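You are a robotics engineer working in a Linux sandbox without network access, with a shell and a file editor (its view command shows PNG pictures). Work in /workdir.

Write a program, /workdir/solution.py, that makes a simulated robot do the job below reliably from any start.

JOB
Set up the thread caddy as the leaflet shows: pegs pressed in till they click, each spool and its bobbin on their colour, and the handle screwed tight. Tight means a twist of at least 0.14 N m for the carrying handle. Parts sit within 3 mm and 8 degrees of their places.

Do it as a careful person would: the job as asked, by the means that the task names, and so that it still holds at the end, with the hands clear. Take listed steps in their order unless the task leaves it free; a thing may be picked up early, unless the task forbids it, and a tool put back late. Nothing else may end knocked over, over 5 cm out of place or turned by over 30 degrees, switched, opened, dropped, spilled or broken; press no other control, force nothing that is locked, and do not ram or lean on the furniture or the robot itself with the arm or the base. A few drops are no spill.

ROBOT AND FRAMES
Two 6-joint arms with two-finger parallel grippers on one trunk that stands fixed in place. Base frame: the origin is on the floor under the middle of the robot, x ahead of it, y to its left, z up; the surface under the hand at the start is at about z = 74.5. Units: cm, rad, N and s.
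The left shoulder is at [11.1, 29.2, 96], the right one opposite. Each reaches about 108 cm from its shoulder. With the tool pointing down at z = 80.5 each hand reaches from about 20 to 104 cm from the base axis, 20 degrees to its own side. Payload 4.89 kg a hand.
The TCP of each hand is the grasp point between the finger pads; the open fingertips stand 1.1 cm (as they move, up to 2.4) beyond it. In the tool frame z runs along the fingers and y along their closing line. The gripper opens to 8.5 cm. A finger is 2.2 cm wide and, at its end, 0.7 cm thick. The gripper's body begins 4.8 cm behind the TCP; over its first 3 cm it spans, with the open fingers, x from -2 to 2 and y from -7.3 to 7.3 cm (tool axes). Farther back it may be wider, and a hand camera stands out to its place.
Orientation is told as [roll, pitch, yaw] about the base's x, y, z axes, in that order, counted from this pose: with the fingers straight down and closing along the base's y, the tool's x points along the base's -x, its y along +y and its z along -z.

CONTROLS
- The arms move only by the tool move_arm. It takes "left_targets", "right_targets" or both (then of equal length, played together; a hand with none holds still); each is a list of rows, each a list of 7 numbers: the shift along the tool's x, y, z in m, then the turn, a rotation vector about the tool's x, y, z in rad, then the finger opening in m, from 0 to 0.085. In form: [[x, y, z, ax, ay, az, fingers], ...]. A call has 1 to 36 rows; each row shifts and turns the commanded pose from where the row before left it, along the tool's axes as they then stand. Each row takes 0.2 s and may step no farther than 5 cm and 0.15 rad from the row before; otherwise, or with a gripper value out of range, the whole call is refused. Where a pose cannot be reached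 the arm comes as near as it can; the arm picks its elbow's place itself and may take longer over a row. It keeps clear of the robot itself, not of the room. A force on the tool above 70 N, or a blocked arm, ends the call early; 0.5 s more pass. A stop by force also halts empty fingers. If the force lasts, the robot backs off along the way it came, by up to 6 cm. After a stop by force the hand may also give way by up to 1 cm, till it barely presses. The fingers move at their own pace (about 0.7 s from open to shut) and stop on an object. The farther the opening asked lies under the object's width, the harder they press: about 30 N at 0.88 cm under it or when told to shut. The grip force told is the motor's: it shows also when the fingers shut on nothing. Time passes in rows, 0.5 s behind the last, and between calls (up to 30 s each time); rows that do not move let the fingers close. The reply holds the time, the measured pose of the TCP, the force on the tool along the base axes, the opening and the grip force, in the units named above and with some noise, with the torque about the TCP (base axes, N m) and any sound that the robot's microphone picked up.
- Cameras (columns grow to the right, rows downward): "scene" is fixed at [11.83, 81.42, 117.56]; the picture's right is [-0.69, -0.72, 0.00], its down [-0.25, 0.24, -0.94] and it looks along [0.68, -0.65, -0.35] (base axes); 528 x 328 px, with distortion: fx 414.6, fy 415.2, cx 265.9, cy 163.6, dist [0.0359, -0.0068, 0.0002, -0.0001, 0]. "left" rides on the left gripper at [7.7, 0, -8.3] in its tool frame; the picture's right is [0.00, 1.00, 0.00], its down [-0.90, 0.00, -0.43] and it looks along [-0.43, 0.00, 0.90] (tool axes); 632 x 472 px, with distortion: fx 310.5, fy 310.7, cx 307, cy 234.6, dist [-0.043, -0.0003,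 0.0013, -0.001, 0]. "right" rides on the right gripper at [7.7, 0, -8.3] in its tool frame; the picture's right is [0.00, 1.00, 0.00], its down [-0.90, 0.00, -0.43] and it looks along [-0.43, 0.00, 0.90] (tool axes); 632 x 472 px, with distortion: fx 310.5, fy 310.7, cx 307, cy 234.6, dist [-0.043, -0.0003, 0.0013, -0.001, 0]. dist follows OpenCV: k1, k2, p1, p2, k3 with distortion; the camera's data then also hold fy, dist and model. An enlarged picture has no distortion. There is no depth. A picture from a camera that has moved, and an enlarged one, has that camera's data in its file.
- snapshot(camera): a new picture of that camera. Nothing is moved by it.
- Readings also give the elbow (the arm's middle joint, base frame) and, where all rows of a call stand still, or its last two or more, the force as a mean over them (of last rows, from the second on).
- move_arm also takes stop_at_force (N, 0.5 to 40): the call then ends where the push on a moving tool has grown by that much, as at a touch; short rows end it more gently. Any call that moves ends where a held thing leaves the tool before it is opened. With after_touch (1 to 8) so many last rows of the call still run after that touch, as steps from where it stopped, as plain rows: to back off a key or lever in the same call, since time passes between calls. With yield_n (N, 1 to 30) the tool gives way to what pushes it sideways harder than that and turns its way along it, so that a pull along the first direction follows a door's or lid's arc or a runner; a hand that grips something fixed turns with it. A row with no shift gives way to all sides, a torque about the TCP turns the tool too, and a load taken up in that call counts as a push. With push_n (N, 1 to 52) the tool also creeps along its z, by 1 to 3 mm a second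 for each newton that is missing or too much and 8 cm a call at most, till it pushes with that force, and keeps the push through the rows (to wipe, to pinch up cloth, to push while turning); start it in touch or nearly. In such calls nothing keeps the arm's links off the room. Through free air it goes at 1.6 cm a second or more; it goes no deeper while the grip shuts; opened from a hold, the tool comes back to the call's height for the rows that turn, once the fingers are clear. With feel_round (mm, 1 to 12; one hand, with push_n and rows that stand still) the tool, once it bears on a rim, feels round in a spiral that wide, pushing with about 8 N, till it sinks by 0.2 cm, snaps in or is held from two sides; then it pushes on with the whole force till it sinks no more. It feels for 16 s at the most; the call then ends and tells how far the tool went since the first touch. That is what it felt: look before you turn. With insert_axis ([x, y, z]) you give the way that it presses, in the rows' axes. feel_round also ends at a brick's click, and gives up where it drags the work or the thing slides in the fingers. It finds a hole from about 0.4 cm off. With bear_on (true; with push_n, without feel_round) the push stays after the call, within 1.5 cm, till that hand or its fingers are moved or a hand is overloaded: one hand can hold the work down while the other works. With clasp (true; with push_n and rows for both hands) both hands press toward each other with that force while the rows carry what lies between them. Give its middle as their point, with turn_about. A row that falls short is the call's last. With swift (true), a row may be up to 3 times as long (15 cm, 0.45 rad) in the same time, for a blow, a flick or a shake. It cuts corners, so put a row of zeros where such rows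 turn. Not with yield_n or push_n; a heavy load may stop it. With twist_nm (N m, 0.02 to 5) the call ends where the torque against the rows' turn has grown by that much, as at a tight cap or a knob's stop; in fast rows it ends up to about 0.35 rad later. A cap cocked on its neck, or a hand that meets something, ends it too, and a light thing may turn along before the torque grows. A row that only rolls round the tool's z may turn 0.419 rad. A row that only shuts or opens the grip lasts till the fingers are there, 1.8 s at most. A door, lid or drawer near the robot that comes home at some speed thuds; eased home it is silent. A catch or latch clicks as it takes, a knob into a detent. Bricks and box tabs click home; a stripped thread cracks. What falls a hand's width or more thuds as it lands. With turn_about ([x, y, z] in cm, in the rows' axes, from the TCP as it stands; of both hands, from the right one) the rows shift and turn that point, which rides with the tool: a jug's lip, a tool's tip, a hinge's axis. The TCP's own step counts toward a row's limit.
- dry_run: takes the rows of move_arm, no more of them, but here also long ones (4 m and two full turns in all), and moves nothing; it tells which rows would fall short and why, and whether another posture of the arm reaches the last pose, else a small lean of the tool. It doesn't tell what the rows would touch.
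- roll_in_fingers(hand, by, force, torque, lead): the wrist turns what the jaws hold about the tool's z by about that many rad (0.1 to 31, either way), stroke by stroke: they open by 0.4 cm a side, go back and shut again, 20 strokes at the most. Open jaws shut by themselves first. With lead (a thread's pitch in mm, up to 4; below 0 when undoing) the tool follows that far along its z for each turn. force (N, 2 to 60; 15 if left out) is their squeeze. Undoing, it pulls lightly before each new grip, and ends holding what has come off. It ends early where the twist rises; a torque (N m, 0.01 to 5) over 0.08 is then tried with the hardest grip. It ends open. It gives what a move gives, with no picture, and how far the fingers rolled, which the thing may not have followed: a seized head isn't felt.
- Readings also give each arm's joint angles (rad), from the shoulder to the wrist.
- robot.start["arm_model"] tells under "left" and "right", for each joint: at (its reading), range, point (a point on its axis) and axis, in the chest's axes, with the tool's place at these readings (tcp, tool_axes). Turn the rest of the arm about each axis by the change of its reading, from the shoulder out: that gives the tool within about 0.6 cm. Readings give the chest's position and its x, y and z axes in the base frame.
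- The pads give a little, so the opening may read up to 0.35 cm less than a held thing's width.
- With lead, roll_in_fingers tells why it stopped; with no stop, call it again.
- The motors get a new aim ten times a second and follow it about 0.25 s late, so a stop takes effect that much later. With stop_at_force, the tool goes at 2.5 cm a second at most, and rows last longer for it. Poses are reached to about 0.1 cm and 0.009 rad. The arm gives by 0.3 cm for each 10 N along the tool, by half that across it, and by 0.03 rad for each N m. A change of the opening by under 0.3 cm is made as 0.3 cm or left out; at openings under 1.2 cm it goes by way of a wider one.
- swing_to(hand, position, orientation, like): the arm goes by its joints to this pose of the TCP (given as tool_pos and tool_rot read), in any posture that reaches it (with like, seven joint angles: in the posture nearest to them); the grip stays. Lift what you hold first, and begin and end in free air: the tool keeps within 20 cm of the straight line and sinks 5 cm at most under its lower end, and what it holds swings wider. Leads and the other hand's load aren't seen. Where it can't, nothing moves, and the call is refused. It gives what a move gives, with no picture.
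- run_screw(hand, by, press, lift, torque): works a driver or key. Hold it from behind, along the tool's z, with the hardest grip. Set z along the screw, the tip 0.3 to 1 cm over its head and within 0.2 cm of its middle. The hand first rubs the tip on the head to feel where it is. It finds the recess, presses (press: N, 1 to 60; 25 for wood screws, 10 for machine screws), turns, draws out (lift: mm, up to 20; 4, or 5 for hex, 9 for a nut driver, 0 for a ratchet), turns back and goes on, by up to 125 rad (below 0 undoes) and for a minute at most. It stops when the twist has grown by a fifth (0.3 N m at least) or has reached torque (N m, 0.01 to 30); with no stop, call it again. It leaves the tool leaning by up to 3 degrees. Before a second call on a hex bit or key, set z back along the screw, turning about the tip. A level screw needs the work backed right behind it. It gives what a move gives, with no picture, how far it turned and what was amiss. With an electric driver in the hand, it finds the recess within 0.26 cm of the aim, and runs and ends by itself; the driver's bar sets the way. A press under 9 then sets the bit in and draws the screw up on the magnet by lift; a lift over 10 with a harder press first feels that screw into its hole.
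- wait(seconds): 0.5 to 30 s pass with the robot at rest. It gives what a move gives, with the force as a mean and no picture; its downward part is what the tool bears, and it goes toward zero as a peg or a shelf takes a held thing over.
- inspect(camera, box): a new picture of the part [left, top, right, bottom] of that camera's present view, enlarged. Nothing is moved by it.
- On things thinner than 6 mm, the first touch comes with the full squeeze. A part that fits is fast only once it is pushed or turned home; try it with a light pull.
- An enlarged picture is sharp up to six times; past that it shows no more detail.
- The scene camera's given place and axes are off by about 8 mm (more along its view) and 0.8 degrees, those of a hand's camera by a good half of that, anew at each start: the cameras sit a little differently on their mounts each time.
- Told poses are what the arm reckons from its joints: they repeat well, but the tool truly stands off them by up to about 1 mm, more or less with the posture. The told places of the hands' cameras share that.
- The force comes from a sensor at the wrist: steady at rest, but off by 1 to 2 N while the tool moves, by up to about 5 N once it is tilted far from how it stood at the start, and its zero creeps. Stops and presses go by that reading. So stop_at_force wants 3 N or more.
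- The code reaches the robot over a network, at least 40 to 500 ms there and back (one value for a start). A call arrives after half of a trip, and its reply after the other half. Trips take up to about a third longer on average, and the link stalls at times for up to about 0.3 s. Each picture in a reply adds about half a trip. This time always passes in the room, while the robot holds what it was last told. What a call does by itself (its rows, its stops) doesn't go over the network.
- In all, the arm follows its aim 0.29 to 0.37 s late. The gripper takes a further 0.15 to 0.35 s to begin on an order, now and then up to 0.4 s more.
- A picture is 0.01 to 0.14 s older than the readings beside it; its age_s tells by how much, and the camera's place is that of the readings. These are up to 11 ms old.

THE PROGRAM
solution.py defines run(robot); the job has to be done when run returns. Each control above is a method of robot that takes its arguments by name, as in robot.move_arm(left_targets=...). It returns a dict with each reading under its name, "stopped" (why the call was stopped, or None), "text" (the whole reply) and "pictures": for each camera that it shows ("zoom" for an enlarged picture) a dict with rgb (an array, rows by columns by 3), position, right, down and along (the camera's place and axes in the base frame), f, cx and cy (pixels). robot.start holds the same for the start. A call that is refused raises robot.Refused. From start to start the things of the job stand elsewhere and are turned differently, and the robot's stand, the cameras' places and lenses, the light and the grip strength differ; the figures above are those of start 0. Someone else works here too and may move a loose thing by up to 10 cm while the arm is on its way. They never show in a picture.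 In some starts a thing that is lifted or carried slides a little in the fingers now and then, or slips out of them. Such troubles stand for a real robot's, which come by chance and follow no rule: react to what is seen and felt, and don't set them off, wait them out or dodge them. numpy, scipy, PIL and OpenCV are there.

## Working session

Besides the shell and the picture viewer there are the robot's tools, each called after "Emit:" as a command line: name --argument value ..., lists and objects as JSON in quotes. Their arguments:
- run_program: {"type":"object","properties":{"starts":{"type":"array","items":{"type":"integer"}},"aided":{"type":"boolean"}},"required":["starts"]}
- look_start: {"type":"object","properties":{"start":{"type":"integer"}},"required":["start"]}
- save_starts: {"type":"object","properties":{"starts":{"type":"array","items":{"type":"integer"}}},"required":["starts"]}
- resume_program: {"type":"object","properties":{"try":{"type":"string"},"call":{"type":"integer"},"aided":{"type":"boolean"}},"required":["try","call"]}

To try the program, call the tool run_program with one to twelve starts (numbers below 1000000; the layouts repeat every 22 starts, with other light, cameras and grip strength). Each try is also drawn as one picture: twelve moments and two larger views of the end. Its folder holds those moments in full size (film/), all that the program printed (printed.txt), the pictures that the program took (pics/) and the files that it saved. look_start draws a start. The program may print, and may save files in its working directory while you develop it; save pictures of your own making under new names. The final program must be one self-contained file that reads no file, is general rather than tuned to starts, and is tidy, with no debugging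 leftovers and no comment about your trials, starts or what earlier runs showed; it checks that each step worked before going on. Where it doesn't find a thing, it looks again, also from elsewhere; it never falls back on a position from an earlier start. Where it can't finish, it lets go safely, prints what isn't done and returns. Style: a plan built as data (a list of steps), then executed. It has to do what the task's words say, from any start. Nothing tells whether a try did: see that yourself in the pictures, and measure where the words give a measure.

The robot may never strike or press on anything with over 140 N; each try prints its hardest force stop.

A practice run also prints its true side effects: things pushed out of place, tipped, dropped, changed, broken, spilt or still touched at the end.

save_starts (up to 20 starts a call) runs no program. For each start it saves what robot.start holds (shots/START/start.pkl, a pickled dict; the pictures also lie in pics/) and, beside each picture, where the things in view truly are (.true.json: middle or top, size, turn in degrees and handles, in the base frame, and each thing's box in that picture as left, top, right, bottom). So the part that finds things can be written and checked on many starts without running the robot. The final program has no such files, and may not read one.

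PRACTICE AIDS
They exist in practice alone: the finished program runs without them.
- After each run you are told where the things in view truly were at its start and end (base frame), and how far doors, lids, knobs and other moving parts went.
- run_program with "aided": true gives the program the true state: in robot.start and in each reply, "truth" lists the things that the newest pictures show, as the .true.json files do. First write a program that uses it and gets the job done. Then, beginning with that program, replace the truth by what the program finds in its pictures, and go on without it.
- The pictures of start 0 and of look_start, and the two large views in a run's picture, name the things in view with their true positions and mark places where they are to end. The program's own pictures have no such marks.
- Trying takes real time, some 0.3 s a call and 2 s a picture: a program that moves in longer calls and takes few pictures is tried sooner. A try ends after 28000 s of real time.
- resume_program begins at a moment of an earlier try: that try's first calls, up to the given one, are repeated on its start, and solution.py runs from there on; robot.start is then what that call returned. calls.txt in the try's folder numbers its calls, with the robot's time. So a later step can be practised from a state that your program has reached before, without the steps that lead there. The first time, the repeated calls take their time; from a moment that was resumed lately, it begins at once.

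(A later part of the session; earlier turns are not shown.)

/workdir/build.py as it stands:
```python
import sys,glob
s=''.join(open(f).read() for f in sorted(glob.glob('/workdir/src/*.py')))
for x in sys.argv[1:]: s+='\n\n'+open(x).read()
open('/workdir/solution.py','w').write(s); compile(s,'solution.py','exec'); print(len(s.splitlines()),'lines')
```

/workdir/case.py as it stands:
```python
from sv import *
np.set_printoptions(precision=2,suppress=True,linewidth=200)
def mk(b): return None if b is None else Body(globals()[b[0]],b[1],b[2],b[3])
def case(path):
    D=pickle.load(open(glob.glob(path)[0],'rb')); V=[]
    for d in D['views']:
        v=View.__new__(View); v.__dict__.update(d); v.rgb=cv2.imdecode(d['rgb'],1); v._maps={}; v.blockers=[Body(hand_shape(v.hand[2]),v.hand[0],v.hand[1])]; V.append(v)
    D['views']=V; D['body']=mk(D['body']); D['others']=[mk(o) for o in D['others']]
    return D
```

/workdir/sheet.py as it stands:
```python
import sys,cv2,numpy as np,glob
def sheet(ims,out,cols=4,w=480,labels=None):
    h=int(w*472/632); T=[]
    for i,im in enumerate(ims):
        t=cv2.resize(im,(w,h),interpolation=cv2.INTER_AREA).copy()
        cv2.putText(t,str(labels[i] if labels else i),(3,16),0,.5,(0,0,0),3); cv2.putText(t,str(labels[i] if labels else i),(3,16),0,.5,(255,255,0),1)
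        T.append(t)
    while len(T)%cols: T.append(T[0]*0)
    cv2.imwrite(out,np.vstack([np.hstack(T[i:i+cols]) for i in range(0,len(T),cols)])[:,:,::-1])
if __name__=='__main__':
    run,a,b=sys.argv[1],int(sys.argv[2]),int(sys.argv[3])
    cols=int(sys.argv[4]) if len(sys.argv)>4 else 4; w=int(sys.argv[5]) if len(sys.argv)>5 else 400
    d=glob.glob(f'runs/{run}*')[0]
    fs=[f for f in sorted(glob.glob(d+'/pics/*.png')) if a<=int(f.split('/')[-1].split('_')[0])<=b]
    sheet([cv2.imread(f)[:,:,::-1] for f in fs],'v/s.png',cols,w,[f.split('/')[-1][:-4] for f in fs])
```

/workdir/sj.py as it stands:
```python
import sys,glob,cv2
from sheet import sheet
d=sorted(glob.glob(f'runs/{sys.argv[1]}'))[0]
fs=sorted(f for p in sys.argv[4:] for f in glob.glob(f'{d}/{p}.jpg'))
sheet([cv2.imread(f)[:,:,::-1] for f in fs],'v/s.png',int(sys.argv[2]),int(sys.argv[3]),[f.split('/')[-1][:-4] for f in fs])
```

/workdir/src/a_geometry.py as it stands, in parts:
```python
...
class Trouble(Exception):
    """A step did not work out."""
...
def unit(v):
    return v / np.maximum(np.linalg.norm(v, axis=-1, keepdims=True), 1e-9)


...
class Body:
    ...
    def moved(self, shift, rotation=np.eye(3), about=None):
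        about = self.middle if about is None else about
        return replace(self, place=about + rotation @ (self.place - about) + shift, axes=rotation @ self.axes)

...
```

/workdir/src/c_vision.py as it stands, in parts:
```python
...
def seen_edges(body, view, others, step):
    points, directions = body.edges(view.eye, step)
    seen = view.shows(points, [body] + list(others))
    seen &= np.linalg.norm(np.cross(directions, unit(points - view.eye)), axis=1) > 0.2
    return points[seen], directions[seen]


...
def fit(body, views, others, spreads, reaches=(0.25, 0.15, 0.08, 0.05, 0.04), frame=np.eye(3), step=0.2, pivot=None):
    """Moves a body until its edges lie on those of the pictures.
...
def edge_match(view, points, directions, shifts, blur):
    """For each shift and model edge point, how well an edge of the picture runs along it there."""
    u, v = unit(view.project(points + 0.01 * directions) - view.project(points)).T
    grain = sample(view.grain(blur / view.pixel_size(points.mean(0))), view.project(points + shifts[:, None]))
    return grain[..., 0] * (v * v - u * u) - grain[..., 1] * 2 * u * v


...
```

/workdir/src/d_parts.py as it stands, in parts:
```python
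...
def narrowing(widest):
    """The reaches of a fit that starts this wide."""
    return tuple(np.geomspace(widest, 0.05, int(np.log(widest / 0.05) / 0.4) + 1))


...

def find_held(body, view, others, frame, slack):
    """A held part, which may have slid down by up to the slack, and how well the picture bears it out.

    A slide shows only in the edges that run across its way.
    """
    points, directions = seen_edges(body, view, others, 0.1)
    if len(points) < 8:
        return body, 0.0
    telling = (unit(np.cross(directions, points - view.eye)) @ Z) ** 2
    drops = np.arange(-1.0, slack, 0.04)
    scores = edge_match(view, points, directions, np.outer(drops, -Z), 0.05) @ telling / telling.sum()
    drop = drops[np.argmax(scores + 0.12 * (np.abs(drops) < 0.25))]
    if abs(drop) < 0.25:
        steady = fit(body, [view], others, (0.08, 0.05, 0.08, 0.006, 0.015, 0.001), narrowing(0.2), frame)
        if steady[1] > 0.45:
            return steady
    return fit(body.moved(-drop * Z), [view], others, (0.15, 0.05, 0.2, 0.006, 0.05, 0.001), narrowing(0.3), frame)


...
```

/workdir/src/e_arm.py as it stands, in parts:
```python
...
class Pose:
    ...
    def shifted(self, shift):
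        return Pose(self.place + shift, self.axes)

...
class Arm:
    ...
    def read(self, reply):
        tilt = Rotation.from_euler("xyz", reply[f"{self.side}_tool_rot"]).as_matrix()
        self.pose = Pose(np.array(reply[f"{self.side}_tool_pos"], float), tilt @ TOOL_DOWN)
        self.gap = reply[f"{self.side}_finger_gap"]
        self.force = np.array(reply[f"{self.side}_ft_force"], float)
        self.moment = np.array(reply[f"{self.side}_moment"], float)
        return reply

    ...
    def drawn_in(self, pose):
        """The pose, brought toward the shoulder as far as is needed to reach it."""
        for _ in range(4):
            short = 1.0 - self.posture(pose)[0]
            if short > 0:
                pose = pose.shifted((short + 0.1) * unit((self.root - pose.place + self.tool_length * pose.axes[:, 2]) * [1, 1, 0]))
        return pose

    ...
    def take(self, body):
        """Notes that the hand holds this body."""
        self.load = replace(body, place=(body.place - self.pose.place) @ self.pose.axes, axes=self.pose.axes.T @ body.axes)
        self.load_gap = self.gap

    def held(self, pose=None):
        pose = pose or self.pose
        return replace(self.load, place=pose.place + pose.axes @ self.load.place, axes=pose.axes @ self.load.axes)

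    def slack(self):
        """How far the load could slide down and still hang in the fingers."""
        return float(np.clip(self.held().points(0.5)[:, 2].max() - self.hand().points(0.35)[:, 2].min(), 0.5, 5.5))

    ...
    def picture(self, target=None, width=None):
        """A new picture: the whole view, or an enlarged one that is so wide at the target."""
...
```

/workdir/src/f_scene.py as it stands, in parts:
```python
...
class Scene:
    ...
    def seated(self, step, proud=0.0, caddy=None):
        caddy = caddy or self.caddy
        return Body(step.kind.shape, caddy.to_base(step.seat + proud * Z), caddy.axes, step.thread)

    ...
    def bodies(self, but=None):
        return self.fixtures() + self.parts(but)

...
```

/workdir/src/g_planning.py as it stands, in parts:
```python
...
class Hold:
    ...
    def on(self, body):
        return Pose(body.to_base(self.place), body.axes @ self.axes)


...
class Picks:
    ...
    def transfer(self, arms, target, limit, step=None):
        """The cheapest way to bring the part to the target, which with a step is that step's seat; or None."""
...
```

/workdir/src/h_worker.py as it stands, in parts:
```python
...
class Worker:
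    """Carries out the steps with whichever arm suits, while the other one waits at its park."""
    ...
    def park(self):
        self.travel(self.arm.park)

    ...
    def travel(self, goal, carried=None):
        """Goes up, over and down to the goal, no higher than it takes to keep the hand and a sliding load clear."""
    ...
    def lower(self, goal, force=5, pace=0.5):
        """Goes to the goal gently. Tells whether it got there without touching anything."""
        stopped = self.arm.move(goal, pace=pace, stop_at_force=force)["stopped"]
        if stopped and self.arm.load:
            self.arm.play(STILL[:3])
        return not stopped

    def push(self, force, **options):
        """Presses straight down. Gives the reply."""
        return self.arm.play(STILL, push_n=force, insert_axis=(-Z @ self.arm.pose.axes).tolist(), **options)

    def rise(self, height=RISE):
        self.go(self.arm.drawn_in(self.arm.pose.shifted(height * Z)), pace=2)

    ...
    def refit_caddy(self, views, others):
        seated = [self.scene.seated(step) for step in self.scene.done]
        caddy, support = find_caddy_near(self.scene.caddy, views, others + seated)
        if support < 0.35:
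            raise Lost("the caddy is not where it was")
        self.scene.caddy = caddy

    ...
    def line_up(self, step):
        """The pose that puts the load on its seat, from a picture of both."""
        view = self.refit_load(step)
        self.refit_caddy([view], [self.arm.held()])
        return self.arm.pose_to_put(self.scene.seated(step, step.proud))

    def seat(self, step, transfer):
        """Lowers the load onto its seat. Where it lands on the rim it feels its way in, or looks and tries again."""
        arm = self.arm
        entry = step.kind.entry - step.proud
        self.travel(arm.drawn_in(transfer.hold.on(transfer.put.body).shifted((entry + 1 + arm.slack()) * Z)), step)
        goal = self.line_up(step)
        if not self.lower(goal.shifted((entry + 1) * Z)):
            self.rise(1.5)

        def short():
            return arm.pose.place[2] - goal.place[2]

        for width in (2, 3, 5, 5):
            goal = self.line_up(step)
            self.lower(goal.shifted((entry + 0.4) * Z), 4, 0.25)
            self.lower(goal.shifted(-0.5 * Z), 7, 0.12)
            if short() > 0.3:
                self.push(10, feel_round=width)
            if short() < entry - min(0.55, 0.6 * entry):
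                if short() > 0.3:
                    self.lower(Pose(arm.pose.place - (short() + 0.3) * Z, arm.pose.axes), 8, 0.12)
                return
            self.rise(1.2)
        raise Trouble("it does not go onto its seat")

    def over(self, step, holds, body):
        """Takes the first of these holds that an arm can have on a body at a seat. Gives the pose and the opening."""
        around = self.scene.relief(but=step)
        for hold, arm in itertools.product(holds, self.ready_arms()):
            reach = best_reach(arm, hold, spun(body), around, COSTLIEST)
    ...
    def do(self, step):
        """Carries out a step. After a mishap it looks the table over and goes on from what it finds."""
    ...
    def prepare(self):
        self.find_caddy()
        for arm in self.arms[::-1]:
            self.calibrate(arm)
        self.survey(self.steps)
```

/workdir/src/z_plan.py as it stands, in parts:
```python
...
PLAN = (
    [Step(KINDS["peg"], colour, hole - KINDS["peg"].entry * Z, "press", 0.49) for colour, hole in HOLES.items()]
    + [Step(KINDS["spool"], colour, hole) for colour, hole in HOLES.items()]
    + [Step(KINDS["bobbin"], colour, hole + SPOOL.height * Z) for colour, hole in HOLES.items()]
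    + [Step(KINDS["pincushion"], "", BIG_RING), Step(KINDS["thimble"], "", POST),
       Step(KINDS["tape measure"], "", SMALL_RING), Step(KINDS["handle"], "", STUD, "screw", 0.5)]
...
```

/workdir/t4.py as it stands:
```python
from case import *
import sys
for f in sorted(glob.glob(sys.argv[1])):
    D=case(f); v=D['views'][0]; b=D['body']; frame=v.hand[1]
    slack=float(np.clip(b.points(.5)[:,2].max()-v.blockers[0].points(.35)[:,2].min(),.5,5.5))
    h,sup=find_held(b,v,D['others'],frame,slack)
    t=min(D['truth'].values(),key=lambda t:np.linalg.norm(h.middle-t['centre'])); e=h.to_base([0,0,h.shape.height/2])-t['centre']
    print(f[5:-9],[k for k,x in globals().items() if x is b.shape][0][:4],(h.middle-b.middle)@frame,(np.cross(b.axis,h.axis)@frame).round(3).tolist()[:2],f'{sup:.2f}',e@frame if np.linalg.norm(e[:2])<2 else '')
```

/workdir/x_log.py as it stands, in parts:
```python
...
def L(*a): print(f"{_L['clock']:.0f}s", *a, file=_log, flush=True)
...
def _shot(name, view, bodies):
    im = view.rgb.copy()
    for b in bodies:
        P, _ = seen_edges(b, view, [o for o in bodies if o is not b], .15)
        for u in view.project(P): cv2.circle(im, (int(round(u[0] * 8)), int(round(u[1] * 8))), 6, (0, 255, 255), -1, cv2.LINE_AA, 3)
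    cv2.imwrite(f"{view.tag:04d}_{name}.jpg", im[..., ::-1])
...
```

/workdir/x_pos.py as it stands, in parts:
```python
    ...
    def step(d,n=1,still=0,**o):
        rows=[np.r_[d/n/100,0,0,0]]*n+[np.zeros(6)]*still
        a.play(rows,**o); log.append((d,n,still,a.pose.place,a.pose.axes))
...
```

```bash
cd /workdir && cat > ed.py <<'E'
def sub(path, old, new):
    path='/workdir/src/'+path if not path.startswith('/') else path
    s=open(path).read(); assert s.count(old)==1, (path, old[:80], s.count(old)); open(path,'w').write(s.replace(old,new))
def func(path, name, new):
    """replace def name (at any indent) up to the next def/class/comment at the same or lower indent"""
    import re
    path='/workdir/src/'+path; L=open(path).read().split('\n')
    idx=[i for i,l in enumerate(L) if re.match(r'\s*def '+name+r'\(',l)]; assert len(idx)==1,(name,idx)
    i=idx[0]; ind=len(L[i])-len(L[i].lstrip()); j=i+1
    while j<len(L) and (not L[j].strip() or len(L[j])-len(L[j].lstrip())>ind): j+=1
    while not L[j-1].strip(): j-=1
    L[i:j]=new.strip('\n').split('\n') if new else []; open(path,'w').write('\n'.join(L))
E
python - <<'E'
from ed import *
func('d_parts.py','find_held','''
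def find_held(body, view, others, frame, slack):
    """A held part, which may have slid down by up to the slack, and how well the picture bears it out."""
    def scores(guess, drops):
        """The edges that run across the way of a slide tell the most of it."""
        points, directions = seen_edges(guess, view, others, 0.1)
        if len(points) < 8:
            return 0 * drops
        telling = (unit(np.cross(directions, points - view.eye)) @ Z) ** 2
        return edge_match(view, points, directions, np.outer(drops, -Z), 0.05) @ (telling / telling.sum() + 1 / len(points))

    drops = np.arange(-1.0, slack, 0.04)
    likeliest = body.moved(-drops[scores(body, drops).argmax()] * Z)
    steady = fit(body, [view], others, (0.08, 0.05, 0.04, 0.006, 0.012, 0.001), narrowing(0.2), frame)
    slid = fit(likeliest, [view], others, (0.15, 0.05, 0.2, 0.006, 0.05, 0.001), narrowing(0.3), frame)
    return slid if scores(slid[0], np.zeros(1))[0] > scores(steady[0], np.zeros(1))[0] + 0.18 else steady
''')
func('h_worker.py','seat','''
    def seat(self, step, transfer):
        """Lowers the load onto its seat. Where it lands on the rim it feels its way in, or looks and tries again."""
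        arm, planned = self.arm, transfer.hold.on(transfer.put.body)
        entry = step.kind.entry - step.proud
        self.travel(arm.drawn_in(planned.shifted((entry + 1 + arm.slack()) * Z)), step)
        goal = self.line_up(step)
        if not self.lower(goal.shifted((entry + 1) * Z)):
            self.rise(1.5)

        def short():
            return arm.pose.place[2] - goal.place[2]

        for width in (2, 3, 5, 5):
            goal = self.line_up(step)
            if self.lower(goal.shifted((entry + 0.4) * Z), 4, 0.25):
                self.lower(goal.shifted((min(planned.place[2] - goal.place[2], 0) - 0.5) * Z), 7, 0.12)
            if 0.3 < short() < entry + 0.3:
                self.push(10, feel_round=width)
            if -0.35 < short() < entry - min(0.55, 0.6 * entry):
                if short() > 0.3:
                    self.lower(arm.pose.shifted(-(short() + 0.3) * Z), 8, 0.12)
                return
            slid = short() - np.clip(short(), 0, entry)
            if abs(slid) > 0.3:
                arm.take(arm.held().moved(-slid * Z))
            self.rise(entry + 1 - np.clip(short(), 0, entry))
        raise Trouble("it does not go onto its seat")
''')
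E
cat >> t4.py <<'E'
    if len(sys.argv)>2: print('      up:',[round(float((find_held(b.moved(d*Z),v,D['others'],frame,slack+d)[0].middle-h.middle)[2]),2) for d in (.3,.6,1.5)])
E
cat > x_h.py <<'E'
def _screw(self, step):
    arm = self.arm
    v = arm.picture(self.scene.seated(step).place, 14); _shot('stud', v, [arm.held()])
    L('start screw, foot above deck', arm.held().place - self.scene.seated(step).place)
    for i in range(9):
        reply = arm.read(self.robot.roll_in_fingers(hand=arm.side, by=6.28, force=15, torque=0.16, lead=1.0))
        v = arm.picture(self.scene.seated(step).place, 14)
        b, sup = fit(self.scene.seated(step, .2), [v], self.scene.bodies(but=step), (0.05, 0.05, 0.4, 0.005, 0.005, 0.001), narrowing(0.4)); _shot('stud', v, [b])
        L('handle', b.place - self.scene.seated(step).place, sup, 'rot', reply[arm.side + '_tool_rot'], reply[arm.side + '_joint angles'][-1]); self.refit_caddy([v], [b])
        if reply['stopped']: break
    L(reply['text'])
Worker.screw = _screw
def _run(robot):
    w = Worker(robot, PLAN); w.prepare(); w.do(PLAN[-1]); w.park()
E
export OMP_NUM_THREADS=1 OPENBLAS_NUM_THREADS=1; python build.py x_log.py x_h.py; python t4.py 'runs/01[5-6]*/*_load.pkl'; python t4.py 'runs/018_start2*/*_load.pkl' 1 | paste - - | cut -c1-150
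```

```text
1904 lines
016_start22/0058 PEG [ 0.1  -0.02  3.42] [-0.001, 0.042] 0.58 
016_start23/0058 PEG [-0.01 -0.03  0.02] [0.002, -0.001] 0.50 
016_start24/0057 PEG [0.04 0.   0.03] [-0.004, 0.0] 0.65 
016_start24/0061 PEG [-0.03 -0.01  0.02] [-0.0, 0.001] 0.65 
016_start24/0065 PEG [0.04 0.04 0.03] [-0.002, 0.011] 0.52 
016_start24/0069 PEG [-0.09 -0.03 -0.01] [0.003, 0.006] 0.59 
016_start25/0058 PEG [-0.03 -0.03 -0.01] [-0.0, 0.003] 0.47 
018_start2/0058 PEG [ 0.    0.05 -0.02] [-0.001, 0.012] 0.67 	      up: [0.24, 0.57, 1.45]
018_start2/0082 PEG [-0.    0.06 -0.02] [-0.001, 0.008] 0.69 	      up: [0.02, 0.56, 1.47]
018_start2/0104 PEG [0.05 0.07 0.01] [0.004, 0.004] 0.65 [-0.03  0.03 -0.01]	      up: [0.27, 0.6, 1.5]
018_start2/0108 PEG [ 0.01 -0.01  1.08] [-0.003, 0.006] 0.50 [ 1.24 -0.    1.14]	      up: [0.0, 1.68, 2.59]
018_start2/0112 PEG [-0.02 -0.01  1.13] [0.003, 0.01] 0.53 [ 1.14 -0.08  1.2 ]	      up: [-0.0, -0.01, 2.66]
018_start2/0116 PEG [ 0.04 -0.01  0.  ] [-0.002, -0.004] 0.53 [ 1.12 -0.    0.04]	      up: [0.33, 0.62, 1.54]
018_start2/0120 PEG [-0.06 -0.    1.06] [0.001, -0.0] 0.56 [ 1.1  -0.04  1.16]	      up: [0.03, 1.68, 2.6]
018_start26/0058 PEG [-0.01  0.03 -0.01] [-0.0, 0.01] 0.58 	      up: [0.28, -0.02, -2.0]
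018_start26/0080 PEG [-0.03 -0.02 -0.02] [0.001, -0.003] 0.57 	      up: [0.07, 0.07, 0.07]
018_start26/0103 PEG [ 0.02 -0.01 -0.02] [0.004, -0.0] 0.53 [-0.02 -0.09 -0.03]	      up: [0.26, -1.73, 1.48]
018_start26/0125 PEG [-0.   -0.01 -0.02] [-0.001, 0.001] 0.52 	      up: [0.08, 0.57, 1.46]
018_start26/0147 PEG [-0.03 -0.01 -0.02] [0.002, 0.005] 0.54 	      up: [0.03, 0.04, 1.47]
018_start26/0169 SPOO [-0.03  0.03 -0.04] [0.0, 0.001] 0.84 [-0.03 -0.1   0.01]	      up: [0.11, 0.01, 0.01]
018_start26/0186 SPOO [-0.02 -0.01 -0.06] [0.001, 0.002] 0.81 [-0.05 -0.08 -0.  ]	      up: [0.1, 0.02, 0.02]
018_start26/0203 SPOO [-0.1  -0.   -0.04] [-0.001, 0.003] 0.84 [-0.03 -0.15  0.04]	      up: [0.13, 0.01, 0.01]
018_start26/0220 SPOO [ 0.01  0.04 -0.07] [0.001, 0.001] 0.84 [-0.08 -0.09 -0.01]	      up: [0.09, 0.02, 0.02]
018_start26/0237 SPOO [-0.02 -0.   -0.06] [0.001, 0.001] 0.85 [ 0.01 -0.14 -0.  ]	      up: [0.09, 0.02, 0.02]
018_start26/0254 BOBB [-0.04 -0.01  0.04] [0.0, -0.0] 0.63 [-0.01 -0.08  0.08]	      up: [0.26, -0.1, -0.1]
018_start26/0270 BOBB [-0.05  0.01  0.02] [0.001, 0.01] 0.73 [ 0.02 -0.07  0.1 ]	      up: [0.31, 0.63, -0.02]
018_start26/0286 BOBB [-0.01 -0.01  0.04] [-0.0, 0.003] 0.66 [-0.   -0.11  0.06]	      up: [0.25, -0.07, -0.07]
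018_start26/0302 BOBB [-0.1  -0.02  0.02] [-0.0, -0.001] 0.68 [ 0.02 -0.05  0.05]	      up: [0.24, -0.05, -0.05]
018_start26/0318 BOBB [-0.04  0.    0.03] [-0.002, -0.0] 0.66 [-0.03 -0.09  0.12]	      up: [0.25, -0.07, -0.07]
018_start26/0334 PINC [-0.12  0.   -0.05] [0.004, -0.001] 0.69 [ 0.01 -0.04  0.04]	      up: [0.07, 0.01, 0.01]
018_start26/0350 THIM [ 0.07  0.03 -0.06] [-0.0, 0.002] 0.82 [ 0.17 -0.08  0.01]	      up: [0.21, 0.06, 0.06]
018_start26/0368 TAPE [ 0.03 -0.04 -0.14] [0.001, -0.004] 0.85 [ 0.08 -0.14 -0.11]	      up: [0.05, 0.03, 0.03]
018_start26/0385 HAND [ 0.06  0.01 -0.02] [-0.0, 0.007] 0.83 	      up: [0.0, 0.0, 0.0]
018_start26/0400 HAND [ 0.01  0.02 -0.02] [0.001, 0.008] 0.72 	      up: [0.01, 0.01, 0.01]
018_start26/0419 HAND [ 0.01 -0.   -0.09] [-0.0, 0.012] 0.81 	      up: [0.02, 0.02, 0.02]
018_start26/0434 HAND [-0.01 -0.01 -0.04] [0.002, 0.014] 0.74 	      up: [0.02, 0.02, 0.02]
018_start27/0057 PEG [ 0.05  0.02 -0.  ] [0.003, 0.001] 0.60 	      up: [0.31, 0.01, 1.49]
018_start27/0061 PEG [0.09 0.02 0.05] [0.0, -0.014] 0.59 	      up: [-0.05, 0.64, 1.53]
018_start27/0065 PEG [-0.08  0.02 -0.04] [-0.001, 0.015] 0.50 	      up: [0.23, 0.55, 1.46]
018_start27/0069 PEG [ 0.02  0.01 -0.01] [0.012, 0.008] 0.54 	      up: [0.01, 0.58, 1.46]
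018_start27/0091 PEG [-0.    0.07 -0.03] [-0.003, 0.007] 0.60 	      up: [0.08, 0.57, 1.46]
```

Emit:
run_program --starts '[26,0,5]' --aided true

```text
start 26: the program ran to its end; ended at 393 s after 141 calls; force stops 0; side effects: none; picture: runs/019_start26/film.png
truly, at the start (base frame, cm): red spool middle [46.7, 29.8, 77.4], turned -174.0 degrees; red bobbin middle [56.5, 0.4, 75.8], turned 26.0 degrees; yellow spool middle [50.0, 40.4, 77.4], turned -89.0 degrees; yellow bobbin middle [53.6, -17.0, 75.6], turned -24.0 degrees; green spool middle [46.4, 23.0, 77.4], turned -147.0 degrees; green bobbin middle [60.7, -26.2, 75.8], turned -12.0 degrees; blue spool middle [58.8, 36.7, 77.4], turned -9.0 degrees; blue bobbin middle [65.0, -18.9, 75.8], turned -2.0 degrees; purple spool middle [53.7, 54.0, 77.4], turned -156.0 degrees; purple bobbin middle [76.1, 20.7, 75.8], turned -156.0 degrees; pincushion middle [67.2, 55.8, 77.2], turned 42.0 degrees; thimble middle [68.0, -1.5, 76.4], turned -56.0 degrees; tape measure middle [77.9, -8.7, 76.3], turned 70.0 degrees; spool peg middle [49.8, 24.3, 79.4], turned -77.0 degrees; spool peg middle [50.8, 19.9, 79.4], turned -77.0 degrees; spool peg middle [51.8, 15.5, 79.4], turned -77.0 degrees
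truly, at the end (base frame, cm): red spool middle [46.7, 29.8, 77.4], turned -174.0 degrees; red bobbin middle [56.5, 0.4, 75.8], turned 26.0 degrees; yellow spool middle [50.0, 40.4, 77.4], turned -89.0 degrees; yellow bobbin middle [53.6, -17.0, 75.6], turned -20.0 degrees; green spool middle [46.4, 23.0, 77.4], turned -147.0 degrees; green bobbin middle [60.7, -26.2, 75.8], turned -12.0 degrees; blue spool middle [58.8, 36.7, 77.4], turned -9.0 degrees; blue bobbin middle [65.0, -18.9, 75.8], turned -2.0 degrees; purple spool middle [53.7, 54.0, 77.4], turned -156.0 degrees; purple bobbin middle [76.1, 20.7, 75.8], turned -156.0 degrees; pincushion middle [67.2, 55.8, 77.2], turned 42.0 degrees; thimble middle [68.0, -1.5, 76.4], turned -56.0 degrees; tape measure middle [77.9, -8.7, 76.3], turned 70.0 degrees; spool peg middle [49.8, 24.3, 79.4], turned -77.0 degrees; spool peg middle [50.8, 19.9, 79.4], turned -77.0 degrees; spool peg middle [51.8, 15.5, 79.4], turned -77.0 degrees
The handle: it does not sit right.
done 1 real 563 cpu 80

start 0: the program ran to its end; ended at 413 s after 125 calls; force stops 0; side effects: none; picture: runs/019_start0/film.png
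truly, at the start (base frame, cm): red spool middle [65.6, 53.8, 77.4], turned -105.0 degrees; red bobbin middle [59.4, -19.9, 75.1], turned -117.0 degrees; yellow spool middle [60.0, 54.2, 77.4], turned 124.0 degrees; yellow bobbin middle [62.2, -12.4, 75.8], turned 118.0 degrees; green spool middle [71.4, 51.2, 77.4], turned 126.0 degrees; green bobbin middle [81.9, -25.2, 75.8], turned -22.0 degrees; blue spool middle [75.4, 31.3, 77.4], turned -14.0 degrees; blue bobbin middle [66.3, -24.1, 75.8], turned -115.0 degrees; purple spool middle [68.2, 31.7, 77.4], turned 20.0 degrees; purple bobbin middle [75.6, -11.8, 75.8], turned 33.0 degrees; pincushion middle [87.6, 50.7, 77.2], turned 143.0 degrees; thimble middle [89.6, -7.6, 76.4], turned -127.0 degrees; tape measure middle [87.4, -15.2, 76.3], turned 137.0 degrees; spool peg middle [62.6, 20.5, 79.4], turned -85.0 degrees; spool peg middle [63.0, 16.0, 79.4], turned -85.0 degrees; spool peg middle [63.3, 11.5, 79.4], turned -85.0 degrees
truly, at the end (base frame, cm): red spool middle [65.6, 53.8, 77.4], turned -105.0 degrees; red bobbin middle [59.4, -19.9, 75.1], turned -117.0 degrees; yellow spool middle [60.1, 54.2, 77.4], turned 124.0 degrees; yellow bobbin middle [62.2, -12.4, 75.8], turned 118.0 degrees; green spool middle [71.4, 51.2, 77.4], turned 126.0 degrees; green bobbin middle [81.9, -25.2, 75.8], turned -22.0 degrees; blue spool middle [75.4, 31.3, 77.4], turned -14.0 degrees; blue bobbin middle [66.3, -24.1, 75.8], turned -115.0 degrees; purple spool middle [68.2, 31.7, 77.4], turned 20.0 degrees; purple bobbin middle [75.6, -11.8, 75.8], turned 33.0 degrees; pincushion middle [87.6, 50.7, 77.2], turned 143.0 degrees; thimble middle [89.6, -7.6, 76.4], turned -127.0 degrees; tape measure middle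 [87.4, -15.2, 76.3], turned 137.0 degrees; spool peg middle [62.6, 20.5, 79.4], turned -85.0 degrees; spool peg middle [63.0, 16.0, 79.4], turned -85.0 degrees; spool peg middle [63.3, 11.5, 79.4], turned -85.0 degrees
The handle: it does not sit right.
done 1 real 563 cpu 83

start 5: the program ran to its end; ended at 378 s after 124 calls; force stops 0; side effects: none; picture: runs/019_start5/film.png
truly, at the start (base frame, cm): red spool middle [55.0, 21.6, 77.4], turned 167.0 degrees; red bobbin middle [42.6, -34.0, 75.8], turned -92.0 degrees; yellow spool middle [59.2, 39.6, 76.7], turned 78.0 degrees; yellow bobbin middle [44.2, -15.6, 75.8], turned -164.0 degrees; green spool middle [55.7, 12.2, 77.4], turned -132.0 degrees; green bobbin middle [51.3, -37.2, 75.8], turned 88.0 degrees; blue spool middle [62.1, 10.0, 77.4], turned -68.0 degrees; blue bobbin middle [37.8, -42.4, 75.8], turned 110.0 degrees; purple spool middle [66.4, 23.1, 77.4], turned -82.0 degrees; purple bobbin middle [63.6, -29.6, 75.8], turned 179.0 degrees; pincushion middle [78.0, 19.4, 77.2], turned 63.0 degrees; thimble middle [67.8, -32.5, 76.4], turned -122.0 degrees; tape measure middle [59.9, -47.3, 76.3], turned -75.0 degrees; spool peg middle [52.4, 2.5, 79.4], turned -104.0 degrees; spool peg middle [51.3, -1.9, 79.4], turned -104.0 degrees; spool peg middle [50.3, -6.3, 79.4], turned -104.0 degrees
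truly, at the end (base frame, cm): red spool middle [55.0, 21.6, 77.4], turned 167.0 degrees; red bobbin middle [42.6, -34.0, 75.8], turned -92.0 degrees; yellow spool middle [59.2, 39.6, 76.7], turned 78.0 degrees; yellow bobbin middle [44.2, -15.6, 75.8], turned -164.0 degrees; green spool middle [55.7, 12.2, 77.4], turned -132.0 degrees; green bobbin middle [51.3, -37.2, 75.8], turned 88.0 degrees; blue spool middle [62.1, 10.0, 77.4], turned -68.0 degrees; blue bobbin middle [37.8, -42.4, 75.8], turned 110.0 degrees; purple spool middle [66.4, 23.1, 77.4], turned -82.0 degrees; purple bobbin middle [63.6, -29.6, 75.8], turned 179.0 degrees; pincushion middle [78.0, 19.4, 77.2], turned 63.0 degrees; thimble middle [67.8, -32.5, 76.4], turned -122.0 degrees; tape measure middle [59.9, -47.3, 76.3], turned -75.0 degrees; spool peg middle [52.4, 2.5, 79.4], turned -104.0 degrees; spool peg middle [51.4, -1.9, 79.4], turned -104.0 degrees; spool peg middle [50.3, -6.3, 79.4], turned -104.0 degrees
The handle: it does not sit right.
done 1 real 548 cpu 92
```

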